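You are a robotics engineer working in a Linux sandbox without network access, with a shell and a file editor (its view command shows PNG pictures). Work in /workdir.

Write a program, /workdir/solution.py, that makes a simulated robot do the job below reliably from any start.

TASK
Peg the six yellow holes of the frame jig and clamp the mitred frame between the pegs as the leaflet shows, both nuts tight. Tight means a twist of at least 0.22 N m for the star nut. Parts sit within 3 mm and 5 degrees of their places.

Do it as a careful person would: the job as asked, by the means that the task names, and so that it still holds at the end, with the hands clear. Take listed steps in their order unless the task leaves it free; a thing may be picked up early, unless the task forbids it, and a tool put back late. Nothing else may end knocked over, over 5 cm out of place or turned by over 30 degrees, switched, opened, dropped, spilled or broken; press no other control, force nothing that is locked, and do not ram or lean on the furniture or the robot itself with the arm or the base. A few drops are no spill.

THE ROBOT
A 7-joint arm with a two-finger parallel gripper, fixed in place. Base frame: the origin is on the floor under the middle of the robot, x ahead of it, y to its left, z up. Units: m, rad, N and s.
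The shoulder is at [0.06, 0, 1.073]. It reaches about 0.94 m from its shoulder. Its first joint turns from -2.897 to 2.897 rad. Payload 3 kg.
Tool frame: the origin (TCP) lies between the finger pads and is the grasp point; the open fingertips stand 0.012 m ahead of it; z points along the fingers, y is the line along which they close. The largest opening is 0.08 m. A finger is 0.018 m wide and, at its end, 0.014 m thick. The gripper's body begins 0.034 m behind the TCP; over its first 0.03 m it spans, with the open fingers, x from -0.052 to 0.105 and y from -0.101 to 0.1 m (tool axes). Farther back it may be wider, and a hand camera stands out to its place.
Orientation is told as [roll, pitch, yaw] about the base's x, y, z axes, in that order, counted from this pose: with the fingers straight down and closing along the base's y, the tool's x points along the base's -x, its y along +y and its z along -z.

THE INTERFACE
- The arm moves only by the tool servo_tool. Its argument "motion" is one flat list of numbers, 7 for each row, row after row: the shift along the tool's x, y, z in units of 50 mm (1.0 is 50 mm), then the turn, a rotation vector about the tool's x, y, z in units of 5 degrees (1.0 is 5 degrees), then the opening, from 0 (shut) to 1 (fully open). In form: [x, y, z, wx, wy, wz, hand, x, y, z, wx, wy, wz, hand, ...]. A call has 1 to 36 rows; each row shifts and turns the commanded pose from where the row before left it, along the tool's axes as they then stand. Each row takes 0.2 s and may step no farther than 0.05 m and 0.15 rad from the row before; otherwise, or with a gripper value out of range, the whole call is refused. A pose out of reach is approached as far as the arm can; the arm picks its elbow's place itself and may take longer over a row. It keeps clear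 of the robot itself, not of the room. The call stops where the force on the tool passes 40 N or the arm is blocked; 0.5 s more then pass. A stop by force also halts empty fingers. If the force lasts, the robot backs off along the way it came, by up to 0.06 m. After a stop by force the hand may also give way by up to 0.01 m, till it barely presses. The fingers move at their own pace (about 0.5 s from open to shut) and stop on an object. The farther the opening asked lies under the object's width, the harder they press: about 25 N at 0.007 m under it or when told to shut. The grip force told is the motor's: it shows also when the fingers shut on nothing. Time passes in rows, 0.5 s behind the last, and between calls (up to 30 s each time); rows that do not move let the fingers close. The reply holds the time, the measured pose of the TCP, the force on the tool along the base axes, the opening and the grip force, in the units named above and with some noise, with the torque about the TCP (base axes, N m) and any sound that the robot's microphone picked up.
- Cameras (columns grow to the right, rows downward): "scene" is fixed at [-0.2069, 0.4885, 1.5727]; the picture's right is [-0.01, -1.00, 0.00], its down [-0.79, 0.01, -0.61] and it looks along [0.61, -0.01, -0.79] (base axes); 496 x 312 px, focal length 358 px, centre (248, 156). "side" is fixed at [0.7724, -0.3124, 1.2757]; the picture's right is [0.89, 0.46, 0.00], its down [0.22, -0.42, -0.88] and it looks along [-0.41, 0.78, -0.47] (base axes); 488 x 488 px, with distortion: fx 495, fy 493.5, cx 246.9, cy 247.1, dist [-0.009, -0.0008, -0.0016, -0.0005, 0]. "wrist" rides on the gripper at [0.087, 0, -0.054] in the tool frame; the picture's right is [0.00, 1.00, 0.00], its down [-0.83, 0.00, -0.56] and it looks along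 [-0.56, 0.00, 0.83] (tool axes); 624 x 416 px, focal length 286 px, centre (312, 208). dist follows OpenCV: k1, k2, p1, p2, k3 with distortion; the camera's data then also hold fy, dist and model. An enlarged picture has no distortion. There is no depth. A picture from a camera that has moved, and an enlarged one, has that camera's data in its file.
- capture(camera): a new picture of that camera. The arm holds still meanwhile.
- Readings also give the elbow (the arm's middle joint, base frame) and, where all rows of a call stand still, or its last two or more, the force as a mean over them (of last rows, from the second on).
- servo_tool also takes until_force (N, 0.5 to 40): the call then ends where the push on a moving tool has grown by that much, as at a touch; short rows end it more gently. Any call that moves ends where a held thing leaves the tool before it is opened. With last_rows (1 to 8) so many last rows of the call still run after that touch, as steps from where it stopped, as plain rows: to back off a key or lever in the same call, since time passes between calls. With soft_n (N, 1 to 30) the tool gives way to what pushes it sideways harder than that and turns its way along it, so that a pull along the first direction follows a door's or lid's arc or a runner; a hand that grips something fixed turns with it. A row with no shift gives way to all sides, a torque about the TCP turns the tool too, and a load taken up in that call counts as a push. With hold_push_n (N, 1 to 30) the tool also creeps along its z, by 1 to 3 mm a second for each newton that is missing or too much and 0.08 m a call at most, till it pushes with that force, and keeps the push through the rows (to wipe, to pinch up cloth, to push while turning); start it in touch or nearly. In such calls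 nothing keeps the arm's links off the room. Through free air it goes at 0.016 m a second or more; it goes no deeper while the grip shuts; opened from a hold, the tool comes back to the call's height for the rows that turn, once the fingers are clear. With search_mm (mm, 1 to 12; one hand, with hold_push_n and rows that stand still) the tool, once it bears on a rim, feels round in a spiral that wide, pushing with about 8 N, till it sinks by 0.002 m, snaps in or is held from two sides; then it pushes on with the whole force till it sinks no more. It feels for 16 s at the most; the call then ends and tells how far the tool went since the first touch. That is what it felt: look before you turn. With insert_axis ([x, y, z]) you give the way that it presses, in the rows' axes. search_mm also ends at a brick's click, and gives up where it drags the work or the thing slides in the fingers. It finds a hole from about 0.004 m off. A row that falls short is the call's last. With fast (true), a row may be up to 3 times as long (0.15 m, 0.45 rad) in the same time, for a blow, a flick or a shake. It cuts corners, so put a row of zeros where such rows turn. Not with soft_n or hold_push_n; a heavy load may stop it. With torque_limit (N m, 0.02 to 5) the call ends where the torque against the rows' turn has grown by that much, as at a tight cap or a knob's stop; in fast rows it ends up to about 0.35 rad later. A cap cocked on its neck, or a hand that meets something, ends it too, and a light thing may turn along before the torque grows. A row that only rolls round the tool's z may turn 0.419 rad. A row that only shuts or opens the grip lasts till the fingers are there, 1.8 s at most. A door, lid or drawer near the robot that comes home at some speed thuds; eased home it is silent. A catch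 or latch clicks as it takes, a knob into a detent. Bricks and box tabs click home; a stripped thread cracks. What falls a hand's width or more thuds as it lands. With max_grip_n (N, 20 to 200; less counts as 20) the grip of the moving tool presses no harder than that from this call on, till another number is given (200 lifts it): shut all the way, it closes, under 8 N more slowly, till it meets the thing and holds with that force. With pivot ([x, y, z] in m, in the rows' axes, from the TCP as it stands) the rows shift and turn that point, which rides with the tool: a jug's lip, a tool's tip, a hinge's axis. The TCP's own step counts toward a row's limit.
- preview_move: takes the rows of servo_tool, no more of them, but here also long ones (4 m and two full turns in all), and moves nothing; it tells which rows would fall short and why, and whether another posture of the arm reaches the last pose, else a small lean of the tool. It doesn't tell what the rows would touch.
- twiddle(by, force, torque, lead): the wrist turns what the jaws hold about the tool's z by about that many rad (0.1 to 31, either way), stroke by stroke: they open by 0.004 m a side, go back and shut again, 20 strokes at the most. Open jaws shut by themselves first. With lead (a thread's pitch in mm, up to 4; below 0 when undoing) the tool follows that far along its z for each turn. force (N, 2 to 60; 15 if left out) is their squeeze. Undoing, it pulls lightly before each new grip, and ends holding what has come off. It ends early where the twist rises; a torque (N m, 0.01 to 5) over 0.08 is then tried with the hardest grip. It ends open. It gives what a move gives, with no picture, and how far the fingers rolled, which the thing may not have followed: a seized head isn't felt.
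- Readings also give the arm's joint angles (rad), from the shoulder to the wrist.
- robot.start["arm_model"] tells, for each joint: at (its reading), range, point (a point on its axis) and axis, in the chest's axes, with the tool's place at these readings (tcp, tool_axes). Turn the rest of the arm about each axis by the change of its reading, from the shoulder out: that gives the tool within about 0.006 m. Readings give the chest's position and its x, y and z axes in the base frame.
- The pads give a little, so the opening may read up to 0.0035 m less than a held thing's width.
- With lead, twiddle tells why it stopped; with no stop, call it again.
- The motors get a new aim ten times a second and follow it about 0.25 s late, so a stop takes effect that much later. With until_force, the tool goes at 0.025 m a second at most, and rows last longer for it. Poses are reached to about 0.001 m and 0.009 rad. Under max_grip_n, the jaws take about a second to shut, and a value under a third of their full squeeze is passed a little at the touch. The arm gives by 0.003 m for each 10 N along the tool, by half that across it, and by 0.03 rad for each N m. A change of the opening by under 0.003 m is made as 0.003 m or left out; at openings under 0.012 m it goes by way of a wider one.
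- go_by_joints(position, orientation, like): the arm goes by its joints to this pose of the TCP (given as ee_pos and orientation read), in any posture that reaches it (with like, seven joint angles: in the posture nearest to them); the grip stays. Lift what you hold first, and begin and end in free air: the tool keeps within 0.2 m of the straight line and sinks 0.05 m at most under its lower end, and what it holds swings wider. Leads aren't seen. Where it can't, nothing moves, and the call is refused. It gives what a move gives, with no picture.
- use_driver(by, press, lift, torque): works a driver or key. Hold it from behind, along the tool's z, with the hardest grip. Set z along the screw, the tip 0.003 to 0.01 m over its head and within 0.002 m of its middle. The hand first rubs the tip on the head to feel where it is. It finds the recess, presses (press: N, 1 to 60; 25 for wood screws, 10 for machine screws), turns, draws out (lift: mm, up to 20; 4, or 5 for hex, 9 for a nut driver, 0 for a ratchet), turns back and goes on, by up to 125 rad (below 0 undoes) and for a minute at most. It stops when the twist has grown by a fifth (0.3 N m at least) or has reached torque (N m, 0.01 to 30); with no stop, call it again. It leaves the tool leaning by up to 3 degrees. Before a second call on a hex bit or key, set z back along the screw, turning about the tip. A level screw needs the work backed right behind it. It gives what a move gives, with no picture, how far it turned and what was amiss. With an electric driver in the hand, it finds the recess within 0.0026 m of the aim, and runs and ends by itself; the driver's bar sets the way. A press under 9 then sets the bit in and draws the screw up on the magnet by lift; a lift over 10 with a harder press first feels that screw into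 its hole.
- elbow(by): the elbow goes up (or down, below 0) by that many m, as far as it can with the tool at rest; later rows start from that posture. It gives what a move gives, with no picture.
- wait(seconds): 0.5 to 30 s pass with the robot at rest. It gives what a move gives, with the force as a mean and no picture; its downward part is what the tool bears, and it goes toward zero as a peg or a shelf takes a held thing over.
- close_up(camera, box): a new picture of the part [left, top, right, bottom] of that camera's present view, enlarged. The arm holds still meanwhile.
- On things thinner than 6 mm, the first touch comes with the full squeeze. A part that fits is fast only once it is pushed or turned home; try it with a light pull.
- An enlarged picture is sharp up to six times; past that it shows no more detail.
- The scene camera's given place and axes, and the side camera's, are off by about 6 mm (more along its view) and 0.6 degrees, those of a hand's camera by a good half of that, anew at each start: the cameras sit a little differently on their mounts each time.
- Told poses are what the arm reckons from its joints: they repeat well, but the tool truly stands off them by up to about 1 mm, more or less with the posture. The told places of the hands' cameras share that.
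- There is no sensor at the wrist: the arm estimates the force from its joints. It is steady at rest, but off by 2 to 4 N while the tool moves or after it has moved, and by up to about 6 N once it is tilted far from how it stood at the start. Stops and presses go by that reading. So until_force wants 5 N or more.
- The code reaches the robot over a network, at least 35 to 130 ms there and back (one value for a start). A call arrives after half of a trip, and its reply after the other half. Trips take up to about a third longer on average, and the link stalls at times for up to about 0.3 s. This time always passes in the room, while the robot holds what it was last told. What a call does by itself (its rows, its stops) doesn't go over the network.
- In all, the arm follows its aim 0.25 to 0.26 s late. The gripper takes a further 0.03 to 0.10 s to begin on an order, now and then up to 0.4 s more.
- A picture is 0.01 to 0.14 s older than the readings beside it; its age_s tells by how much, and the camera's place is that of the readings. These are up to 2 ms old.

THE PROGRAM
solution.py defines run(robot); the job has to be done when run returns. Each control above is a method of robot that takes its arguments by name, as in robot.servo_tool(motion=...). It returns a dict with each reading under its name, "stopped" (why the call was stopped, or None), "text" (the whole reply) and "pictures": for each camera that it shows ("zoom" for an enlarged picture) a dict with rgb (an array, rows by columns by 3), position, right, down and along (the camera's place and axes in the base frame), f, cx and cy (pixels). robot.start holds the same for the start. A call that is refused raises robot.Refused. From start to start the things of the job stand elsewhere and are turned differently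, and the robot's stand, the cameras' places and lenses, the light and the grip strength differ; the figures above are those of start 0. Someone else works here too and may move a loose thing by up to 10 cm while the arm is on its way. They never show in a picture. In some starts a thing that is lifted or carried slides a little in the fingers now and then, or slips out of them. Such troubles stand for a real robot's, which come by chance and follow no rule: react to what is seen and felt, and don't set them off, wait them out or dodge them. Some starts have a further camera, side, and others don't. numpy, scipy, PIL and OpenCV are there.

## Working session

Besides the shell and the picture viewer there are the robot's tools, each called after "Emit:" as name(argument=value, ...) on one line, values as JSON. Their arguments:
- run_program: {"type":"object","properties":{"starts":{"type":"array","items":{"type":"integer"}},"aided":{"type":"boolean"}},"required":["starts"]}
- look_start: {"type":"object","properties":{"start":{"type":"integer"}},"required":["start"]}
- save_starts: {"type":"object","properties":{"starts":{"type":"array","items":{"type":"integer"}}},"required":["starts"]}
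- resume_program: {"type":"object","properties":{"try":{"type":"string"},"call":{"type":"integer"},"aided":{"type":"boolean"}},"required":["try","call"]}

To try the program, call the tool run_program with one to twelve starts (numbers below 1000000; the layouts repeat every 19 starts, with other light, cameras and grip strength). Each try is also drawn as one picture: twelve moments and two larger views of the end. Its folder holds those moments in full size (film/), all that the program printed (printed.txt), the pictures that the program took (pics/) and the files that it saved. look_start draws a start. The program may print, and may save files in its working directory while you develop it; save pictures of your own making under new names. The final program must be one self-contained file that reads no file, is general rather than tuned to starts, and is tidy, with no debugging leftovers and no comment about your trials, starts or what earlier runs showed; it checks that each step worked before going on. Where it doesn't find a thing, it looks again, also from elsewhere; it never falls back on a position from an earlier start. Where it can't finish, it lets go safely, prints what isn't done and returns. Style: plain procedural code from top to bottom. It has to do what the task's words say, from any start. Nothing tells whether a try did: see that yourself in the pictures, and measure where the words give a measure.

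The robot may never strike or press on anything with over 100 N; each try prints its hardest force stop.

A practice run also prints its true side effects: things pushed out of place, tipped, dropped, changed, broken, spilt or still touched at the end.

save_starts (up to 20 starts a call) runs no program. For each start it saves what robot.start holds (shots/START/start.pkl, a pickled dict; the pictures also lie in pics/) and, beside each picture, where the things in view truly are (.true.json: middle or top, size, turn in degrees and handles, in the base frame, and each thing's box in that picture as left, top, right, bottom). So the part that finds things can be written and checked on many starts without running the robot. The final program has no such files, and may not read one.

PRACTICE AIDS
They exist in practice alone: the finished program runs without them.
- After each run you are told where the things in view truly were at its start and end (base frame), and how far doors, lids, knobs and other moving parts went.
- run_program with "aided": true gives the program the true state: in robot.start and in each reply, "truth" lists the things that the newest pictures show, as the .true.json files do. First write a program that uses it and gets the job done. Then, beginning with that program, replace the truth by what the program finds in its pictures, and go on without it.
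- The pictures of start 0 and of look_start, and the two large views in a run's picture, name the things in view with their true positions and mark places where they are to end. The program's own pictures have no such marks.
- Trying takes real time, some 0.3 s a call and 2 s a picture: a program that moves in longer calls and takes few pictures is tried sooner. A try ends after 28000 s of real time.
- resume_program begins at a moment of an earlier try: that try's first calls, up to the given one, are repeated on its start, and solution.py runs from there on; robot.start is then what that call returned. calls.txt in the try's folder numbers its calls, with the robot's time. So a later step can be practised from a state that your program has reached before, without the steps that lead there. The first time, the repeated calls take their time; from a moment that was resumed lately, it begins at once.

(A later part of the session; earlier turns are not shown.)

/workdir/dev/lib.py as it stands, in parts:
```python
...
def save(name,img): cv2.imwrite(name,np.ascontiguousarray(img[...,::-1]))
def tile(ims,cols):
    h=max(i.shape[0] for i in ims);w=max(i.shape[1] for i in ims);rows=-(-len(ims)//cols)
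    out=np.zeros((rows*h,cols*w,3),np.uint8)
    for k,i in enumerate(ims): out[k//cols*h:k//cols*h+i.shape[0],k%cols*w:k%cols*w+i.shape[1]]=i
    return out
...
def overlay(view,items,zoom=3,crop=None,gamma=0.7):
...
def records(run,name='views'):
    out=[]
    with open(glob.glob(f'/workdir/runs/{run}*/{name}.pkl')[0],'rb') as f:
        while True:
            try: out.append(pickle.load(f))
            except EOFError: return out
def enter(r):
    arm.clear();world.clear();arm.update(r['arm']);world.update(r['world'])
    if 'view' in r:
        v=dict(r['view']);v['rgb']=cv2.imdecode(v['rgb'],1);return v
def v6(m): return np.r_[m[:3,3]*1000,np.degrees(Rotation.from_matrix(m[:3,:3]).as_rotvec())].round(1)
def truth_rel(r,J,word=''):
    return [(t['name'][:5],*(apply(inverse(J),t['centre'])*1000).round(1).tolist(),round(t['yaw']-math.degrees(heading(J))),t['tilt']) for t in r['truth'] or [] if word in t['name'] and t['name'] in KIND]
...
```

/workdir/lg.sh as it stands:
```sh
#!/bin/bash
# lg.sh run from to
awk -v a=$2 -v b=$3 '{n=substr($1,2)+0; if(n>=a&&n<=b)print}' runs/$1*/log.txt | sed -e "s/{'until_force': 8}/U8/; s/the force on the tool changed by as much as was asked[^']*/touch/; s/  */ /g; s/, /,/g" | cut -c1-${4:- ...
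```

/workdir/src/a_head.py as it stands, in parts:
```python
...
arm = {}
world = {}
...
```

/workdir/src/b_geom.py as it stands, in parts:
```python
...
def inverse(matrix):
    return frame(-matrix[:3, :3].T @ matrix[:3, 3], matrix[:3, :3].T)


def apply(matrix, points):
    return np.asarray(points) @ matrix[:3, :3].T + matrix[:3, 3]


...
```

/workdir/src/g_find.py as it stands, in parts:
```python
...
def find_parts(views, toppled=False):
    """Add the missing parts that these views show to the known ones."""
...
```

Emit:
run_program(starts=[1,2,3,4], aided=true)

```text
start 1: the program ran to its end; ended at 244 s after 184 calls; force stops 0; side effects: none; picture: runs/011_start1/film.png
truly, at the start (base frame, m): locating peg middle [0.262, 0.382, 0.772], turned -45.0 degrees; locating peg middle [0.296, 0.416, 0.772], turned -45.0 degrees; locating peg middle [0.33, 0.45, 0.772], turned -45.0 degrees; locating peg middle [0.363, 0.484, 0.772], turned -45.0 degrees; locating peg middle [0.397, 0.518, 0.772], turned -45.0 degrees; locating peg middle [0.431, 0.552, 0.772], turned -45.0 degrees; long mitred tube middle [0.363, 0.566, 0.75], turned 46.0 degrees; long mitred tube middle [0.307, 0.606, 0.75], turned -151.0 degrees; short mitred tube middle [0.231, 0.445, 0.75], turned 52.0 degrees; short mitred tube middle [0.168, 0.475, 0.75], turned -127.0 degrees; clamp bridge middle [0.628, 0.485, 0.748], turned -170.0 degrees; clamp bridge middle [0.452, 0.155, 0.748], turned 30.0 degrees; star nut middle [0.564, 0.177, 0.751], turned -161.0 degrees; star nut middle [0.747, 0.25, 0.751], turned -10.0 degrees
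truly, at the end (base frame, m): locating peg middle [0.552, 0.255, 0.788], turned -45.0 degrees; locating peg middle [0.587, 0.361, 0.788], turned -45.0 degrees; locating peg middle [0.41, 0.325, 0.788], turned -45.0 degrees; locating peg middle [0.516, 0.431, 0.788], turned -45.0 degrees; locating peg middle [0.445, 0.431, 0.788], turned -45.0 degrees; locating peg middle [0.481, 0.255, 0.788], turned -45.0 degrees; long mitred tube middle [0.535, 0.381, 0.79], turned 135.0 degrees; long mitred tube middle [0.461, 0.306, 0.79], turned -45.0 degrees; short mitred tube middle [0.553, 0.29, 0.79], turned 45.0 degrees; short mitred tube middle [0.444, 0.398, 0.79], turned -134.0 degrees; clamp bridge middle [0.526, 0.314, 0.808], turned 135.0 degrees; clamp bridge middle [0.47, 0.371, 0.808], turned -45.0 degrees; star nut middle [0.564, 0.177, 0.751], turned -161.0 degrees; star nut middle [0.747, 0.25, 0.751], turned -10.0 degrees; pointed upright middle [0.695, 0.044, 0.752], turned -45.0 degrees; leaflet middle [0.752, 0.584, 0.873], turned -44.0 degrees
truly, parts that move: left fixture clamp lever turns from 0 (shut) to 98 (open) degrees: 98 at the start, 98 to 98 on the way, 98 at the end; left fixture clamp plunger slides from -1 (shut) to 14 (open) mm: 12.1 at the start, 12.1 to 12.1 on the way, 12.1 at the end

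start 2: the program ran to its end; ended at 420 s after 267 calls; force stops 0; side effects: none; picture: runs/011_start2/film.png
truly, at the start (base frame, m): locating peg middle [0.262, 0.523, 0.772], turned -45.0 degrees; locating peg middle [0.296, 0.557, 0.772], turned -45.0 degrees; locating peg middle [0.33, 0.591, 0.772], turned -45.0 degrees; locating peg middle [0.363, 0.625, 0.772], turned -45.0 degrees; locating peg middle [0.397, 0.659, 0.772], turned -45.0 degrees; locating peg middle [0.431, 0.693, 0.772], turned -45.0 degrees; long mitred tube middle [0.355, 0.688, 0.75], turned 46.0 degrees; long mitred tube middle [0.298, 0.714, 0.75], turned 30.0 degrees; short mitred tube middle [0.372, 0.358, 0.75], turned 160.0 degrees; short mitred tube middle [0.202, 0.612, 0.75], turned 107.0 degrees; clamp bridge middle [0.69, 0.478, 0.748], turned -42.0 degrees; clamp bridge middle [0.648, 0.566, 0.748], turned 35.0 degrees; star nut middle [0.596, 0.331, 0.751], turned -62.0 degrees; star nut middle [0.664, 0.252, 0.751], turned -58.0 degrees; left fixture clamp lever middle [0.782, 0.06, 0.892], turned to 98.0 degrees (shut 0.0, open 98.0); pointed upright middle [0.695, 0.186, 0.752], turned -45.0 degrees
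truly, at the end (base frame, m): locating peg middle [0.41, 0.467, 0.788], turned -44.0 degrees; locating peg middle [0.446, 0.573, 0.788], turned -45.0 degrees; locating peg middle [0.552, 0.396, 0.788], turned -44.0 degrees; locating peg middle [0.587, 0.502, 0.788], turned -45.0 degrees; locating peg middle [0.516, 0.573, 0.788], turned -45.0 degrees; locating peg middle [0.481, 0.396, 0.788], turned -45.0 degrees; long mitred tube middle [0.46, 0.448, 0.79], turned -45.0 degrees; long mitred tube middle [0.529, 0.187, 0.75], turned -45.0 degrees; short mitred tube middle [0.372, 0.358, 0.75], turned 160.0 degrees; short mitred tube middle [0.202, 0.612, 0.75], turned 107.0 degrees; clamp bridge middle [0.69, 0.478, 0.748], turned -42.0 degrees; clamp bridge middle [0.648, 0.566, 0.748], turned 35.0 degrees; star nut middle [0.596, 0.331, 0.751], turned -62.0 degrees; star nut middle [0.664, 0.252, 0.751], turned -58.0 degrees; left fixture clamp lever middle [0.782, 0.06, 0.892], turned to 98.0 degrees (shut 0.0, open 98.0); left fixture clamp plunger middle [0.823, 0.077, 0.892], slid to 0.0121 (shut -0.001, open 0.014)
truly, parts that move: left fixture clamp lever turns from 0 (shut) to 98 (open) degrees: 98 at the start, 98 to 98 on the way, 98 at the end; left fixture clamp plunger slides from -1 (shut) to 14 (open) mm: 12.1 at the start, 12.1 to 12.1 on the way, 12.1 at the end
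Trying again: the long tube slipped out of the fingers.
Trying again: the long tube sits badly in the fingers.
Trying again: the long tube sits badly in the fingers.
Trying again: the long tube is not where it was.
Trying again: the long tube is not where it was.
Trying again: the long tube is not where it was.
Trying again: the long tube is not where it was.
Trying again: the long tube is not where it was.
Trying again: the long tube is not where it was.
Trying again: the long tube is not where it was.
Trying again: the long tube is not where it was.
Trying again: the long tube is not where it was.
Trying again: the long tube is not where it was.
Trying again: the long tube is not where it was.
Not done: the long tube is not where it was.

start 3: the program ran to its end; ended at 345 s after 224 calls; force stops 0; side effects: none; picture: runs/011_start3/film.png
truly, at the start (base frame, m): locating peg middle [0.262, 0.453, 0.772], turned -45.0 degrees; locating peg middle [0.296, 0.486, 0.772], turned -45.0 degrees; locating peg middle [0.33, 0.52, 0.772], turned -45.0 degrees; locating peg middle [0.363, 0.554, 0.772], turned -45.0 degrees; locating peg middle [0.397, 0.588, 0.772], turned -45.0 degrees; locating peg middle [0.431, 0.622, 0.772], turned -45.0 degrees; long mitred tube middle [0.371, 0.645, 0.75], turned 48.0 degrees; long mitred tube middle [0.241, 0.657, 0.75], turned -134.0 degrees; short mitred tube middle [0.337, 0.355, 0.75], turned -22.0 degrees; short mitred tube middle [0.228, 0.536, 0.75], turned 14.0 degrees; clamp bridge middle [0.685, 0.485, 0.748], turned -135.0 degrees; clamp bridge middle [0.487, 0.224, 0.748], turned 45.0 degrees; star nut middle [0.636, 0.28, 0.751], turned -34.0 degrees; star nut middle [0.749,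 0.383, 0.751], turned 46.0 degrees; pointed upright middle [0.695, 0.115, 0.752], turned -45.0 degrees
truly, at the end (base frame, m): locating peg middle [0.481, 0.325, 0.788], turned -45.0 degrees; locating peg middle [0.552, 0.325, 0.788], turned -45.0 degrees; locating peg middle [0.516, 0.502, 0.788], turned -45.0 degrees; locating peg middle [0.587, 0.431, 0.788], turned -45.0 degrees; locating peg middle [0.445, 0.502, 0.788], turned -45.0 degrees; locating peg middle [0.41, 0.396, 0.788], turned -44.0 degrees; long mitred tube middle [0.536, 0.45, 0.79], turned 135.0 degrees; long mitred tube middle [0.461, 0.377, 0.79], turned -45.0 degrees; short mitred tube middle [0.553, 0.358, 0.79], turned 45.0 degrees; short mitred tube middle [0.444, 0.469, 0.79], turned -135.0 degrees; clamp bridge middle [0.47, 0.442, 0.808], turned -45.0 degrees; clamp bridge middle [0.527, 0.385, 0.808], turned 135.0 degrees; star nut middle [0.636, 0.28, 0.751], turned -34.0 degrees; star nut middle [0.749, 0.383, 0.751], turned 46.0 degrees; leaflet middle [0.771, 0.631, 0.873], turned -51.0 degrees; grill rod middle [0.159, 0.619, 0.76], turned 45.0 degrees
truly, parts that move: left fixture clamp lever turns from 0 (shut) to 98 (open) degrees: 98 at the start, 98 to 98 on the way, 98 at the end
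Trying again: the bridge is not where it was.
Trying again: there is no way to grip a bridge.

start 4: the program ran to its end; ended at 504 s after 291 calls; force stops 14, the hardest at 58 N; side effects: none; picture: runs/011_start4/film.png
truly, at the start (base frame, m): locating peg middle [0.226, 0.417, 0.772], turned -45.0 degrees; locating peg middle [0.26, 0.451, 0.772], turned -45.0 degrees; locating peg middle [0.294, 0.485, 0.772], turned -45.0 degrees; locating peg middle [0.328, 0.519, 0.772], turned -45.0 degrees; locating peg middle [0.362, 0.553, 0.772], turned -45.0 degrees; locating peg middle [0.396, 0.587, 0.772], turned -45.0 degrees; long mitred tube middle [0.563, 0.541, 0.75], turned 135.0 degrees; long mitred tube middle [0.269, 0.618, 0.75], turned -122.0 degrees; short mitred tube middle [0.297, 0.321, 0.75], turned -81.0 degrees; short mitred tube middle [0.185, 0.517, 0.75], turned 140.0 degrees; clamp bridge middle [0.584, 0.147, 0.748], turned 14.0 degrees; clamp bridge middle [0.496, 0.188, 0.748], turned -44.0 degrees; star nut middle [0.636, 0.406, 0.751], turned 47.0 degrees; star nut middle [0.648, 0.281, 0.751], turned -17.0 degrees; grill rod middle [0.124, 0.583, 0.76], turned 45.0 degrees; grill rod middle [0.095, 0.612, 0.76], turned 45.0 degrees
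truly, at the end (base frame, m): locating peg middle [0.375, 0.361, 0.788], turned -45.0 degrees; locating peg middle [0.445, 0.29, 0.788], turned -46.0 degrees; locating peg middle [0.552, 0.396, 0.788], turned -46.0 degrees; locating peg middle [0.481, 0.467, 0.788], turned -44.0 degrees; locating peg middle [0.41, 0.467, 0.788], turned -45.0 degrees; locating peg middle [0.516, 0.29, 0.788], turned -45.0 degrees; long mitred tube middle [0.499, 0.417, 0.79], turned 135.0 degrees; long mitred tube middle [0.426, 0.341, 0.79], turned -45.0 degrees; short mitred tube middle [0.297, 0.321, 0.75], turned -81.0 degrees; short mitred tube middle [0.52, 0.325, 0.79], turned 45.0 degrees; clamp bridge middle [0.584, 0.147, 0.748], turned 14.0 degrees; clamp bridge middle [0.496, 0.188, 0.748], turned -44.0 degrees; star nut middle [0.636, 0.406, 0.751], turned 47.0 degrees; star nut middle [0.648, 0.281, 0.751], turned -17.0 degrees; left fixture clamp lever middle [0.747, -0.047, 0.892], turned to 98.0 degrees (shut 0.0, open 98.0); left fixture clamp plunger middle [0.787, -0.029, 0.892], slid to 0.0121 (shut -0.001, open 0.014)
truly, parts that move: left fixture clamp lever turns from 0 (shut) to 98 (open) degrees: 98 at the start, 98 to 98 on the way, 98 at the end; left fixture clamp plunger slides from -1 (shut) to 14 (open) mm: 12.1 at the start, 12.1 to 12.1 on the way, 12.1 at the end
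Trying again: the short tube slipped out of the fingers.
Trying again: the arm did not get through.
Trying again: the arm did not get through.
Trying again: the arm did not get through.
Trying again: the arm did not get through.
Trying again: the arm did not get through.
Trying again: the arm did not get through.
Trying again: the arm did not get through.
Trying again: the arm did not get through.
Trying again: the arm did not get through.
Trying again: the arm did not get through.
Trying again: the arm did not get through.
Trying again: the arm did not get through.
Trying again: the arm did not get through.
Not done: the arm did not get through.
```

```bash
cd /workdir; tail -qn1 runs/011_*/log.txt; ls -l --time-style=full-iso runs/011_*/log.txt | cut -c40-; echo; grep -v "     " runs/011_start2/log.txt | sed -n '1p;32,75p' | cut -c1-200
```

```text
[184 t244] END real 338
[267 t420] END real 488
[224 t345] END real 440
[291 t504] END real 540
24 12:18:26.563414359 +0000 runs/011_start1/log.txt
24 12:20:56.876453959 +0000 runs/011_start2/log.txt
24 12:20:09.110673027 +0000 runs/011_start3/log.txt
24 12:21:49.495513623 +0000 runs/011_start4/log.txt

[16 t21] SURVEY (499.3 482.3 779.9 0 0 -45.2) mount (1.1 1.3 3.4 -0.1 0.1 0.2) missing [] 5.8s
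[94 t122] NEXT long tube real 164
[94 t122] PICK long tube (-303.5 20.7 -31.3 0 0 75.5) grip (0 0 7 0 0 0) 0.036000000000000004
[96 t125] CONFIRM long tube True (0.3 0.8 -0.2 0 0 -0.1) 0.87 [0.77 1.  ]
[101 t131] TROUBLE the long tube slipped out of the fingers
[101 t131] LOOK AGAIN
[107 t140] REVIEW missing [] 1.1s
[107 t140] NEXT long tube real 184
[107 t140] PICK long tube (-282 10.1 -30.6 0 0 81.3) grip (-16 0 7 0 6.9 0) 0.025
[109 t143] CONFIRM long tube True (-0.2 0 -0.2 0 0 -0.1) 0.65 [0.63 1.  ]
[115 t153] HOLD long tube (12.3 0 0.3 0 -6.1 0) fits 51 0.14 0.33 jig (-1.1 0 -0.5 0.1 -0.1 0) part (13.4 -52.9 60.9 0 -6.2 0) true [-9.3  0.3 -1.2] tilt 90
[115 t153] TROUBLE the long tube sits badly in the fingers
[115 t153] PUT long tube (175 -150 -30 0 0 0)
[117 t156] HOLD long tube (5.5 0 -1.4 0 -0.2 0) fits 51 0.08 0.29 jig (-1.2 0.4 -1.1 0.1 0 0) part (181.2 -151.1 20.2 0.3 -0.2 -0.1) true [-15.6   0.7  -1.8] tilt 90
[121 t162] LOOK AGAIN
[127 t171] CONFIRM bridge True (0.7 -0.3 0 0 0 0.2) 0.92 [1. 1.]
[127 t171] CONFIRM bridge True (0.2 0.4 -0.1 0 0 -0.1) 0.88 [1. 1.]
[127 t171] REVIEW missing [] 0.2s
[127 t171] NEXT long tube real 225
[127 t171] PICK long tube (177.2 -151.4 -30.2 0 0 -0.5) grip (0 0 7 0 0 0) 0.036000000000000004
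[129 t173] CONFIRM long tube True (0.7 0.1 -0.3 0 0 0) 0.65 [0.68 1.  ]
[135 t182] HOLD long tube (-12.1 0 -0.2 0 -0.2 0) fits 51 0.22 0.64 jig (-0.9 0.1 -0.3 0.1 -0.1 0) part (-10.9 -51.8 60.4 0.2 -0.3 -0.2) true [-4.9  0.3  1. ] tilt 90
[137 t184] HOLD long tube (-11.2 0 -7.5 0 -6.8 0) fits 51 0.42 0.64 jig (-1 -0.2 -0.6 0.1 -0.2 0.1) part (-9.6 -51.3 52.6 0 -6.6 -0.2) true [ 6.8 -0.4  7.4] tilt 90
[137 t184] TROUBLE the long tube sits badly in the fingers
[137 t184] PUT long tube (175 -150 -30 0 0 0)
[139 t187] HOLD long tube (0.4 0 0.1 0 -0.1 0) fits 1 0.81 0.81 jig (0 0 0 0 0 0) part (175.7 -149.8 20.3 -0.1 0 -0.2) true [6.5 0.6 6.7] tilt 90
[143 t193] LOOK AGAIN
[149 t202] REVIEW missing [] 0.3s
[149 t202] NEXT long tube real 266
[149 t202] PICK long tube (176.2 -150.4 -30.1 0 0 0.4) grip (0 0 7 0 0 0) 0.036000000000000004
[151 t205] CONFIRM long tube False (0 0 0 0 0 0) 0.19 [-0.  1.]
[151 t205] TROUBLE the long tube is not where it was
[151 t205] LOOK AGAIN
[157 t214] REVIEW missing [] 1.5s
[157 t214] NEXT long tube real 280
[157 t214] DRAG long tube (-244.6 42.8 -31.3 0 0 90.1) (-244.6 42.8 -9.3 180 0.1 0) (-254.6 42.7 -9.3 180 0.1 0)
[159 t222] CONFIRM long tube True (-0.5 0.4 0 0 0 0) 0.49 [0.85 1.  ]
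[163 t228] LOOK AGAIN
[169 t236] REVIEW missing [] 0.1s
[169 t236] NEXT long tube real 302
[169 t236] PICK long tube (-252 43.4 -31.3 0 0 86.3) grip (0 0 7 0 0 0) 0.03
[171 t238] CONFIRM long tube True (0.3 0.3 -0.5 0 0 0) 0.78 [0.82 1.  ]
[177 t248] HOLD long tube (0.2 0 0 0 0 0) fits 1 0.98 0.98 jig (-0.8 -0.2 -0.4 0 -0.1 0.1) part (1.4 -51.7 60.5 0.2 0 0.1) true [-2.5 -0.1  1.1] tilt 0
[181 t252] HOLD long tube (-0.2 0 0 0 0 0) fits 1 0.99 0.99 jig (-1 0.1 -0.5 -0.1 0 0.2) part (-0.5 -52.4 10.7 0.6 0 0) true [-2.   0.2  1.8] tilt 0
[184 t255] CHECK long tube 0 True (-0.6 -0.1 -0.3 0 0 0.2) 0.78 true [-1.9  1.6  0.5] tilt 0
```

```bash
cd /workdir && grep -v "     " runs/011_start4/log.txt | sed -n '32,68p' | cut -c1-200; echo; grep -v "     " runs/011_start3/log.txt | sed -n '32,90p' | grep -v "NEXT" | cut -c1-200
```

```text
[100 t139] NEXT long tube real 187
[100 t139] PICK long tube (-307.2 32.4 -30.4 0 0 -77) grip (0 0 7 0 0 180) 0.036000000000000004
[102 t143] CONFIRM long tube True (1.3 0.1 0.1 0 0 -0.4) 0.78 [0.95 1.  ]
[108 t152] HOLD long tube (-1.2 -0.1 0 0 0 0) fits 1 0.98 0.98 jig (0.3 -0.4 0 0.1 0.1 -0.1) part (-1.8 -51.6 60.1 -0.1 0 0.3) true [-0.3 -1.  -0.2] tilt 0
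[112 t156] HOLD long tube (-0.2 0 0 0 0 0) fits 1 0.98 0.98 jig (0.5 -0.1 0.4 0.1 0.1 0) part (-0.4 -52.4 10.2 0.2 0 -0.1) true [-0.5 -0.7  0.4] tilt 0
[115 t158] CHECK long tube 0 True (-0.8 -0.6 -0.4 0 0 0.6) 0.73 true [-1.4 -0.2 -0.5] tilt 0
[115 t158] NEXT long tube real 214
[115 t158] DRAG long tube (-44.6 185.3 -29.9 0 0 179.9) (-44.6 185.3 -5.8 -118.1 -118 -17.8) (-94.6 165.4 -5.8 -118.1 -118 -17.8)
[117 t164] CONFIRM long tube True (-0.7 -0.8 0 0 0 -0.1) 0.68 [0.99 1.  ]
[121 t171] LOOK AGAIN
[127 t183] CONFIRM nut True (0 -0.1 0 0 0 1.9) 1.0 [0.96 1.  ]
[127 t183] REVIEW missing [] 1.0s
[127 t183] NEXT long tube real 238
[127 t183] DRAG long tube (-85.2 179 -30.4 0 0 179.7) (-85.2 179 -8.4 127 -127.6 0) (-95.3 159.1 -8.4 127 -127.6 0)
[129 t188] CONFIRM long tube True (0.1 0.4 -0.4 0 0 -0.1) 0.76 [0.99 1.  ]
[133 t194] LOOK AGAIN
[139 t201] REVIEW missing [] 0.1s
[139 t201] NEXT long tube real 258
[139 t201] PICK long tube (-94.4 161.1 -30.7 0 0 179.7) grip (0 0 7 0 0 0) 0.036000000000000004
[141 t206] CONFIRM long tube True (-0.5 0.6 0 0 0 0.3) 0.55 [0.92 1.  ]
[147 t214] HOLD long tube (0.1 0 0 0 0 -0.1) fits 1 0.98 0.98 jig (0.3 -0.1 -0.8 0 0.1 0.1) part (0.1 51.9 60.4 0 0 180) true [2.2 0.3 1.2] tilt 0
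[151 t218] HOLD long tube (-0.1 0 0 0 0 -0.1) fits 1 0.98 0.98 jig (0.2 -0.1 -0.6 -0.1 0.1 -0.1) part (-0.4 53 9.8 0 0.1 -179.8) true [2.4 0.7 0.7] tilt 0
[154 t221] CHECK long tube 1 True (1.2 -1 -0.3 0 0 -0.1) 0.85 true [-0.8  1.1  0.6] tilt 0
[154 t221] NEXT short tube real 283
[154 t221] PICK short tube (-295.2 -98.5 -30.1 0 0 -174.8) grip (20 0 9 0 6.9 0) 0.036000000000000004
[156 t225] CONFIRM short tube True (-0.4 -0.2 0.1 0 0 0.1) 0.68 [0.95 1.  ]
[162 t233] TROUBLE the short tube slipped out of the fingers
[162 t233] LOOK AGAIN
[168 t242] REVIEW missing [] 1.1s
[168 t242] NEXT short tube real 306
[168 t242] PICK short tube (-294.6 -88.6 -30.3 0 0 177.3) grip (20 0 9 0 6.9 0) 0.036000000000000004
[170 t247] CONFIRM short tube True (-1 0.1 0 0 0 0.6) 0.69 [0.95 1.  ]
[176 t257] HOLD short tube (-0.6 0.4 0.7 0 -0.3 -0.1) fits 1 0.91 0.91 jig (-0.4 -0.2 -0.1 0 0 -0.2) part (77.1 1.1 60.8 0.4 -0.4 90.4) true [0.7 0.1 0.1] tilt 0
[181 t262] HOLD short tube (0.3 0.2 0.3 0 -0.1 0) fits 1 0.87 0.87 jig (-0.2 -0.4 -0.7 0.1 0 0) part (77.6 1.8 11.6 -0.2 -0.2 89.9) true [ 0.7  0.  -1.1] tilt 0
[184 t265] CHECK short tube 0 True (0.1 0.3 -0.2 0 0 -0.1) 0.86 true [2.2 1.3 0.5] tilt 0
[184 t265] NEXT short tube real 334
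[184 t265] PICK short tube (505.1 -166.2 -30 0 0 179.6) grip (20 0 9 10.8 0 179.7) 0.036000000000000004

[96 t138] PICK long tube (-254.3 73.4 -30.8 0 0 92.9) grip (0 0 7 0 0 0) 0.036000000000000004
[98 t142] CONFIRM long tube True (0.7 -0.4 -0.1 0 0 -0.3) 0.72 [0.95 1.  ]
[104 t152] HOLD long tube (-0.4 0.1 -0.1 0 0.1 0.1) fits 1 0.92 0.92 jig (-0.5 0.2 -0.2 -0.1 0 0) part (1.1 52.4 60.4 -0.1 0.6 -179.7) true [0.4 0.5 2. ] tilt 1
[108 t156] HOLD long tube (-0.5 0.1 -0.1 0 0 0.1) fits 1 0.92 0.92 jig (-0.5 0.1 -0.4 0 0 0) part (0.4 52.3 10.4 -0.3 0.4 180) true [ 0.4 -0.5  2. ] tilt 0
[111 t159] CHECK long tube 1 True (-1.6 -1.6 0 0 0 -0.2) 0.65 true [0.5 0.6 1.4] tilt 0
[111 t159] PICK long tube (-354.2 -10.3 -30.1 0 0 -89.4) grip (-4 0 7 10.8 0 179.7) 0.036000000000000004
[113 t164] CONFIRM long tube True (-0.3 0.3 -0.3 0 0 0) 0.65 [0.82 1.  ]
[119 t174] HOLD long tube (0.6 0.1 -0.1 0 0.2 0.1) fits 1 0.98 0.98 jig (-1.1 0.3 -0.8 0 0.1 -0.1) part (1.9 -52.5 60.1 0.1 0.3 0.1) true [-1.8 -0.2  1.7] tilt 0
[123 t178] HOLD long tube (0.5 0.1 -0.1 0 0.1 0) fits 1 0.98 0.98 jig (-0.8 0.4 -0.1 0.1 0.1 0.1) part (0.2 -53 9.9 0 0.4 -0.4) true [-1.9  0.2  1.3] tilt 0
[126 t180] CHECK long tube 0 True (-1.2 0.3 -0.4 0 0 -0.2) 0.51 true [-1.8  0.6  1.2] tilt 0
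[126 t180] PICK short tube (-277.6 -104.1 -30.4 0 0 58.2) grip (20 0 9 10.8 0 179.7) 0.036000000000000004
[128 t184] CONFIRM short tube True (0 0.4 0.2 0 0 0.5) 0.91 [0.98 0.91]
[134 t195] HOLD short tube (0 0.6 0.1 0 -0.1 0.1) fits 1 0.96 0.96 jig (0 -0.2 -0.2 -0.1 0 -0.1) part (-75.7 -0.3 60.2 -0.1 0.1 -90.1) true [-0.8 -2.5  1. ] tilt 0
[139 t200] HOLD short tube (-0.1 0 0 0 -0.1 0) fits 51 0.38 0.38 jig (0.1 0.1 0.4 0.1 -0.1 0) part (-77.8 0 9.9 -0.1 0 -90.1) true [-0.4 -1.9  0.9] tilt 0
[142 t203] CHECK short tube 1 True (-0.1 -1.2 -0.1 0 0 0.7) 0.85 true [-1.6  2.2  0.8] tilt 0
[142 t203] PICK short tube (-73.2 -155.1 -30.2 0 0 23.6) grip (-8 0 9 0 0 0) 0.036000000000000004
[144 t209] CONFIRM short tube True (1 0 0 0 0 -0.6) 0.86 [0.98 1.  ]
[148 t214] PUT short tube (-275 -100 -30 0 0 90)
[150 t218] HOLD short tube (0 0.6 0.4 0 0.5 0) fits 51 0.72 0.82 jig (0 0 0 0 0 0) part (-274.8 -99.1 20.8 -0.2 0.4 89.6) true [-2.   0.5  1.3] tilt 0
[154 t225] PICK short tube (-275 -100 -30 0 0 90) grip (20 0 9 0 6.9 0) 0.036000000000000004
[156 t226] CONFIRM short tube True (-1.2 -1.9 -0.4 0 0 -0.3) 0.67 [0.98 1.  ]
[162 t235] HOLD short tube (0.6 -0.1 0 0 0.1 0.1) fits 1 0.99 0.99 jig (-0.3 -0.1 -0.7 0.1 0 0.1) part (77.8 0.7 61.1 -0.3 -0.2 89.8) true [-0.6  0.8  1.6] tilt 0
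[167 t241] HOLD short tube (-0.3 0.1 0 0 0 0) fits 1 0.99 0.99 jig (-0.1 -0.4 0.1 0 -0.1 0.2) part (77 0 9.9 0 0.1 90) true [-0.6  0.9  1. ] tilt 0
[170 t244] CHECK short tube 0 True (0 -0.2 -0.1 0 0 0) 0.58 true [-1.   0.2  0.9] tilt 0
[170 t244] PICK bridge (126.3 -142.2 -32.3 0 0 0.1) grip (16 0 7 0 0 180) 0.038
[172 t249] CONFIRM bridge False (0 0 0 0 0 0) 0.99 [0.54 1.  ]
[172 t249] TROUBLE the bridge is not where it was
[172 t249] LOOK AGAIN
[178 t259] CONFIRM bridge True (-0.2 1.1 0 0 0 0.1) 1.0 [1. 1.]
[178 t259] CONFIRM nut True (0.2 0.8 0 0 0 -2.2) 1.0 [0.89 1.  ]
[178 t259] REVIEW missing [] 0.2s
[178 t259] PICK bridge (126.3 -141.9 -32.5 0 0 0.1) grip (16 0 7 0 0 0) 0.038
[180 t261] CONFIRM bridge True (0.2 -0.3 0 0 0 0.1) 0.93 [1. 1.]
[186 t271] HOLD bridge (-0.6 -0.7 -1.8 0 -2 -0.1) fits 1 0.9 0.9 jig (-0.1 -0.3 -0.6 0 0 0.1) part (41.5 -0.8 76.2 1.5 -1.6 89.3) true [-0.3  1.5  2.4] tilt 3
[188 t272] HOLD bridge (-0.1 0.1 0.3 0 -0.6 0) fits 1 0.93 0.93 jig (-0.1 -0.1 -1.1 0 0 0.1) part (40.5 0.2 79.2 0.2 -0.6 89.8) true [-0.1  2.   1.9] tilt 0
[193 t278] CHECK bridge 1 True (0.6 -0.4 0.3 0 0 -0.2) 1.0 true [-1.   1.   2.2] tilt 0
[193 t278] DRAG bridge (81.6 183.7 -32.5 0 0 0.1) (81.6 183.7 -10.4 -117.9 -118.2 -17.8) (111.6 153.7 -10.4 -117.9 -118.2 -17.8)
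[195 t285] CONFIRM bridge True (-0.5 -1.6 -1.3 0 0 -0.2) 0.98 [1. 1.]
[199 t292] LOOK AGAIN
[205 t306] REVIEW missing [] 0.2s
[205 t306] TROUBLE there is no way to grip a bridge
[205 t306] LOOK AGAIN
[211 t327] REVIEW missing [] 0.2s
[211 t327] PICK bridge (106.7 157.3 -33.5 0 0 1.8) grip (16 0 8 0 -6.9 0) 0.038
[213 t329] CONFIRM bridge True (-0.1 -0.5 0.5 0 0 0) 0.93 [1. 1.]
[219 t339] HOLD bridge (-0.5 -0.9 0.2 -0.1 -0.2 -0.1) fits 1 0.89 0.89 jig (-0.5 -0.3 0.2 0 0.1 -0.1) part (-37.9 -0.4 77.7 0.3 -0.5 89.6) true [-0.3  1.6  2.1] tilt 1
[224 t345] CHECK bridge 0 True (0.5 -0.8 -0.8 0 0 0.2) 1.0 true [-1.2  1.2  0.8] tilt 0
[224 t345] END real 440
```

```bash
cd /workdir && ./lg.sh 011_start2 96 101 260; echo; ./lg.sh 011_start4 157 162 260; echo;  ./lg.sh 011_start4 184 194 260; grep -h SURVEY runs/011_*/log.txt; python - <<'E'
exec(open('dev/lib.py').read())
for r in records('011_start4','states'):
    enter(r);print(r['n'],[(apply(inverse(world['jig']),p['frame'][:3,3])*1000).round().tolist() for p in world['parts'] if p['kind']=='short tube'])
    if r['n']>190: break
E
```

```text
[96 t125] CONFIRM long tube True (0.3 0.8 -0.2 0 0 -0.1) 0.87 [0.77 1. ]
[97 t125] servo 1 [0.2993,0.7126,0.795] [-0.002,-0.002,0.532] F [-0.6,1.1,-1.9] T [-0.11,-0.05,0.08] o 0.0353 
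[98 t126] servo 8 U8 [0.2998,0.7128,0.7559] [0.0,-0.002,0.523] F [0.4,-0.1,0.3] T [0.09,0.16,0.05] o 0.0353 
[99 t128] servo 1 [0.2998,0.7128,0.7555] [-0.002,-0.002,0.525] F [0.1,-0.2,0.0] T [-0.05,0.14,0.12] o 0.0199 
[100 t129] servo 3 [0.2996,0.7125,0.8057] [-0.002,-0.002,0.524] F [-0.6,0.8,0.4] T [-0.07,0.0,0.03] o 0.0 {'stopped': 'stopped in row 3: the held thing left the tool; the commanded pose is now the measured one'} 
[101 t130] servo 2 [0.2996,0.7125,0.8056] [-0.002,-0.002,0.524] F [-0.6,0.8,0.6] T [-0.07,0.0,0.03] o 0.0 
[101 t131] TROUBLE the long tube slipped out of the fingers
[101 t131] LOOK AGAIN

[157 t225] servo 1 [0.1715,0.5305,0.7993] [-0.003,0.12,2.449] F [-1.4,-1.3,-0.6] T [0.09,-0.26,0.06] o 0.0356 
[158 t226] servo 9 U8 [0.1711,0.5311,0.7591] [-0.003,0.12,2.449] F [0.8,-1.8,0.3] T [0.33,-0.02,0.31] o 0.0356 
[159 t228] servo 1 [0.1713,0.531,0.7591] [0.005,0.122,2.449] F [0.8,-2.2,0.2] T [0.29,0.0,0.07] o 0.0197 
[160 t229] servo 3 [0.1713,0.5303,0.8085] [0.007,0.12,2.449] F [-0.2,-0.6,-4.0] T [0.2,-0.06,-0.11] o 0.0197 
[161 t230] servo 18 [0.1775,0.5274,0.8551] [0.003,0.121,2.494] F [-2.9,1.2,-1.4] T [-0.1,-0.31,-0.01] o 0.0 {'stopped': 'stopped in row 4: the held thing left the tool; the commanded pose is now the measured one'} 
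[162 t232] servo 2 [0.1777,0.5274,0.8552] [0.003,0.121,2.494] F [-2.7,1.3,-1.7] T [-0.03,-0.34,-0.03] o 0.0 
[162 t233] TROUBLE the short tube slipped out of the fingers
[162 t233] LOOK AGAIN

[184 t265] CHECK short tube 0 True (0.1 0.3 -0.2 0 0 -0.1) 0.86 true [2.2 1.3 0.5] tilt 0
[184 t265] NEXT short tube real 334
[184 t265] PICK short tube (505.1 -166.2 -30 0 0 179.6) grip (20 0 9 10.8 0 179.7) 0.036000000000000004
[185 t265] servo 31 [0.6884,-0.0826,0.8633] [0.012,-0.119,-0.791] F [-1.1,-0.3,-1.9] T [0.34,-0.23,0.11] o 0.0356 {'stopped': 'stopped in row 30: the force on the tool passed its limit at 40 N (the readings are from after the stop); the commanded pose is now t
[186 t272] servo 2 [0.6891,-0.083,0.8632] [0.0,-0.112,-0.791] F [-1.8,-1.6,-2.7] T [0.35,-0.35,-0.06] o 0.0356 {'stops so far': '1,the hardest at 40 N'} 
[186 t273] TROUBLE the arm did not get through
[186 t273] LOOK AGAIN
[187 t273] servo 16 [0.6803,-0.0813,0.9611] [-0.011,0.363,-0.14] F [0.6,-1.6,0.5] T [0.22,-0.05,-0.03] o 0.0799 {'stops so far': '1,the hardest at 40 N'} 
[189 t277] servo 14 [0.6857,-0.074,0.9612] [-0.016,0.354,-1.037] F [-0.1,0.4,-0.2] T [-0.05,0.01,-0.04] o 0.0799 {'stops so far': '1,the hardest at 40 N'} 
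[191 t281] servo 13 [0.6921,-0.0721,0.961] [-0.009,0.344,-1.738] F [-0.6,-0.3,-2.6] T [0.24,-0.17,-0.16] o 0.0799 {'stops so far': '1,the hardest at 40 N'} 
[192 t284] CONFIRM bridge True (-0.9 0.7 -0.1 0 0 0) 1.0 [1. 1.]
[192 t284] REVIEW missing [] 0.1s
[192 t284] NEXT short tube real 350
[192 t284] PICK short tube (504.7 -164.6 -30.3 0 0 179.5) grip (20 0 9 10.8 0 179.7) 0.036000000000000004
[193 t284] servo 19 [0.6904,-0.0806,0.8622] [0.002,-0.115,-0.794] F [-1.3,-0.6,0.4] T [0.38,-0.3,0.12] o 0.0362 {'stopped': 'stopped in row 19: the force on the tool passed its limit at 40 N (the readings are from after the stop); the commanded pose is now the
[194 t289] servo 2 [0.6905,-0.0806,0.8624] [0.002,-0.117,-0.794] F [-1.0,-0.2,0.0] T [0.36,-0.26,0.11] o 0.0362 {'stops so far': '2,the hardest at 40 N'} 
[194 t290] TROUBLE the arm did not get through
[194 t290] LOOK AGAIN
[16 t20] SURVEY (498.4 343.7 780 0 0 -45.1) mount (1.5 -2.7 6.6 0.2 -0.1 0.1) missing [] 5.8s
[16 t21] SURVEY (499.3 482.3 779.9 0 0 -45.2) mount (1.1 1.3 3.4 -0.1 0.1 0.2) missing [] 5.8s
[16 t23] SURVEY (499.9 412.3 778.9 0 0 -45.1) mount (-0.5 -6.1 7.3 -0.1 0 -0.3) missing [] 5.9s
[16 t22] SURVEY (463.9 378.4 780.1 0 0 -45.1) mount (-0.6 2.5 3.7 -0.1 -0.4 -0.1) missing [] 5.9s
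16 [[-295.0, -98.0, -30.0], [505.0, -166.0, -30.0]]
29 [[-295.0, -98.0, -30.0], [505.0, -166.0, -30.0]]
44 [[-295.0, -98.0, -30.0], [505.0, -166.0, -30.0]]
59 [[-295.0, -98.0, -30.0], [505.0, -166.0, -30.0]]
74 [[-295.0, -98.0, -30.0], [505.0, -166.0, -30.0]]
87 [[-295.0, -98.0, -30.0], [505.0, -166.0, -30.0]]
100 [[-295.0, -98.0, -30.0], [505.0, -166.0, -30.0]]
115 [[-295.0, -98.0, -30.0], [505.0, -166.0, -30.0]]
127 [[-295.0, -98.0, -30.0], [505.0, -166.0, -30.0]]
139 [[-295.0, -98.0, -30.0], [505.0, -166.0, -30.0]]
154 [[-295.0, -98.0, -30.0], [505.0, -166.0, -30.0]]
168 [[505.0, -166.0, -30.0], [-295.0, -89.0, -30.0]]
184 [[505.0, -166.0, -30.0], [77.0, -0.0, 9.0]]
192 [[505.0, -165.0, -30.0], [77.0, -0.0, 9.0]]
```

View /workdir/runs/011_start4/film.png

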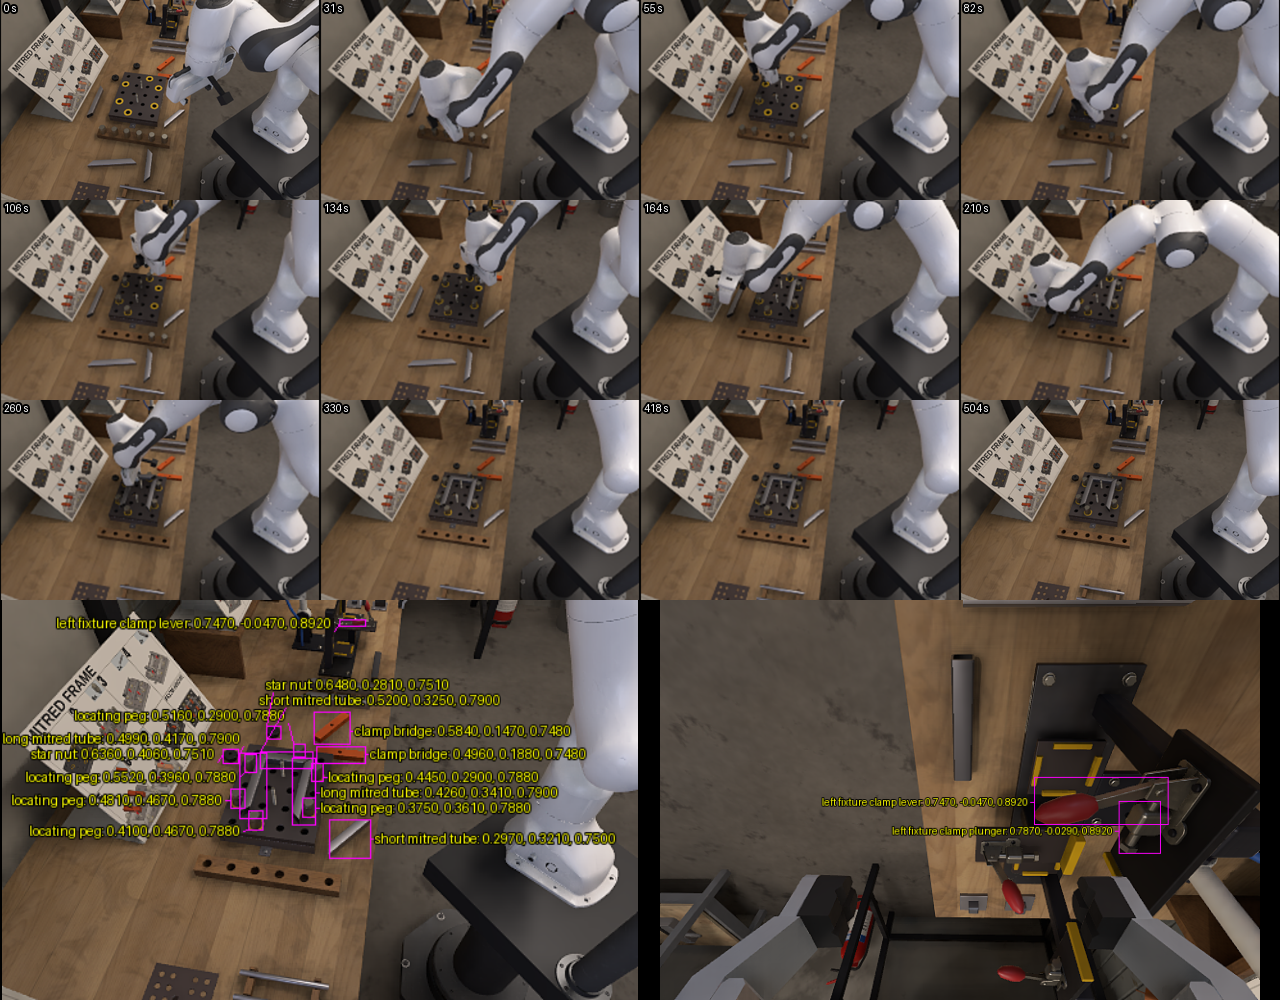

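```bash
cd /workdir && cat >> dev/lib.py <<'E'
def run_survey(run):
    RR=records(run);views=[enter(r) for r in RR[:8]];enter(records(run,'states')[0]);world.pop('rack',None)
    for v in views: v['camera']=v['told']@arm['mount']
    world['parts']=[];return views
def rel(m): return v6(inverse(world['jig'])@m)
E
cat > dev/u7.py <<'E'
exec(open('dev/lib.py').read())
views=run_survey('011_start4')
_l=likeness
def likeness(views,kind,m,solids):
    r=_l(views,kind,m,solids)
    if kind=='short tube' and r[0]>0.3: print(rel(m),np.round(r,2),round(S[0],2),len(views),[round(_l([v],kind,m,solids)[0],2) for v in views])
    return r
_f=fit_resting;S=[0]
def fit_resting(*a):
    r=_f(*a);S[0]=r[1]
    if a[1]=='short tube': print('   fit',rel(r[0]),round(r[1],2))
    return r
find_parts(views)
R={r['n']:r for r in records('011_start2')};ims=[]
for n in (103,109,115,151,153,155):
    v=enter(R[n]);ims.append(cv2.resize(overlay(v,[(p['kind'],p['frame']) for p in world['parts'] if p['frame'] is not None and p['kind']=='long tube'],1),None,fx=.66,fy=.66,interpolation=cv2.INTER_AREA));print(n,[t for t in truth_rel(R[n],world['jig'],'long')])
save('v.png',tile(ims,3))
E
python dev/u7.py
```

```text
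   fit [-295.2  -98.5  -30.1   -0.    -0.  -174.8] 0.94
   fit [-294.9  -98.4  -30.1   -0.     0.     5. ] 0.73
[-295.2  -98.5  -30.1   -0.    -0.  -174.8] [0.96 1.35] 0.73 2 [1.0, 0.8]
[-294.9  -98.4  -30.1   -0.     0.     5. ] [0.78 1.33] 0.73 2 [0.79, 0.77]
   fit [-312.7   56.8  -30.2    0.    -0.   -77.1] 0.83
   fit [-313.2   57.4  -30.5    0.    -0.   103. ] 0.7
[-312.7   56.8  -30.2    0.    -0.   -77.1] [0.79 3.  ] 0.7 3 [0.79, 0.79, 0.81]
[-313.2   57.4  -30.5    0.    -0.   103. ] [0.69 3.  ] 0.7 3 [0.67, 0.7, 0.7]
   fit [-301.4    6.9  -30.2    0.    -0.   -77.3] 0.78
   fit [-301.5    6.8  -30.4   -0.     0.   103. ] 0.69
[-301.4    6.9  -30.2    0.    -0.   -77.3] [0.81 3.13] 0.69 4 [0.76, 0.81, 0.82, 0.99]
[-301.5    6.8  -30.4   -0.     0.   103. ] [0.74 3.17] 0.69 4 [0.68, 0.8, 0.73, 0.8]
   fit [ 505.1 -166.2  -30.    -0.    -0.   179.6] 0.69
   fit [ 503.8 -165.7  -30.     0.    -0.     0.3] 0.58
[ 505.1 -166.2  -30.    -0.    -0.   179.6] [0.78 1.  ] 0.58 1 [0.78]
[ 503.8 -165.7  -30.     0.    -0.     0.3] [0.74 1.  ] 0.58 1 [0.74]
   fit [ -19.8  185.3  -29.9    0.     0.  -180. ] 0.77
   fit [-23.9 185.4 -29.9   0.   -0.    0. ] 0.75
[ -19.8  185.3  -29.9    0.     0.  -180. ] [0.86 5.46] 0.75 6 [0.86, 0.84, 0.84, 0.81, 0.78, 1.0]
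[-23.9 185.4 -29.9   0.   -0.    0. ] [0.72 5.5 ] 0.75 6 [0.72, 0.61, 0.74, 0.73, 0.76, 0.76]
   fit [-69.1 185.4 -29.9  -0.   -0.  179.9] 0.78
   fit [-68.6 185.3 -29.9   0.   -0.   -0. ] 0.73
[-69.1 185.4 -29.9  -0.   -0.  179.9] [0.86 4.95] 0.73 5 [0.87, 0.77, 0.86, 0.84, 0.93]
[-68.6 185.3 -29.9   0.   -0.   -0. ] [0.76 4.96] 0.73 5 [0.74, 0.78, 0.75, 0.65, 0.83]
103 [('long ', -246.2, 42.6, -29.9, 90, 0), ('long ', -282.9, 14.3, -29.9, 81, 90)]
109 [('long ', -246.2, 42.6, -29.9, 90, 0), ('long ', -282.9, 14.3, -29.9, 81, 90)]
115 [('long ', -246.2, 42.6, -29.9, 90, 0), ('long ', 3.0, -52.8, 58.1, 0, 90)]
151 [('long ', -246.2, 42.6, -29.9, 90, 0), ('long ', 230.4, -187.2, -29.9, 0, 90)]
153 [('long ', -246.2, 42.6, -29.9, 90, 0), ('long ', 230.4, -187.2, -29.9, 0, 90)]
155 [('long ', -246.2, 42.6, -29.9, 90, 0), ('long ', 230.4, -187.2, -29.9, 0, 90)]
```

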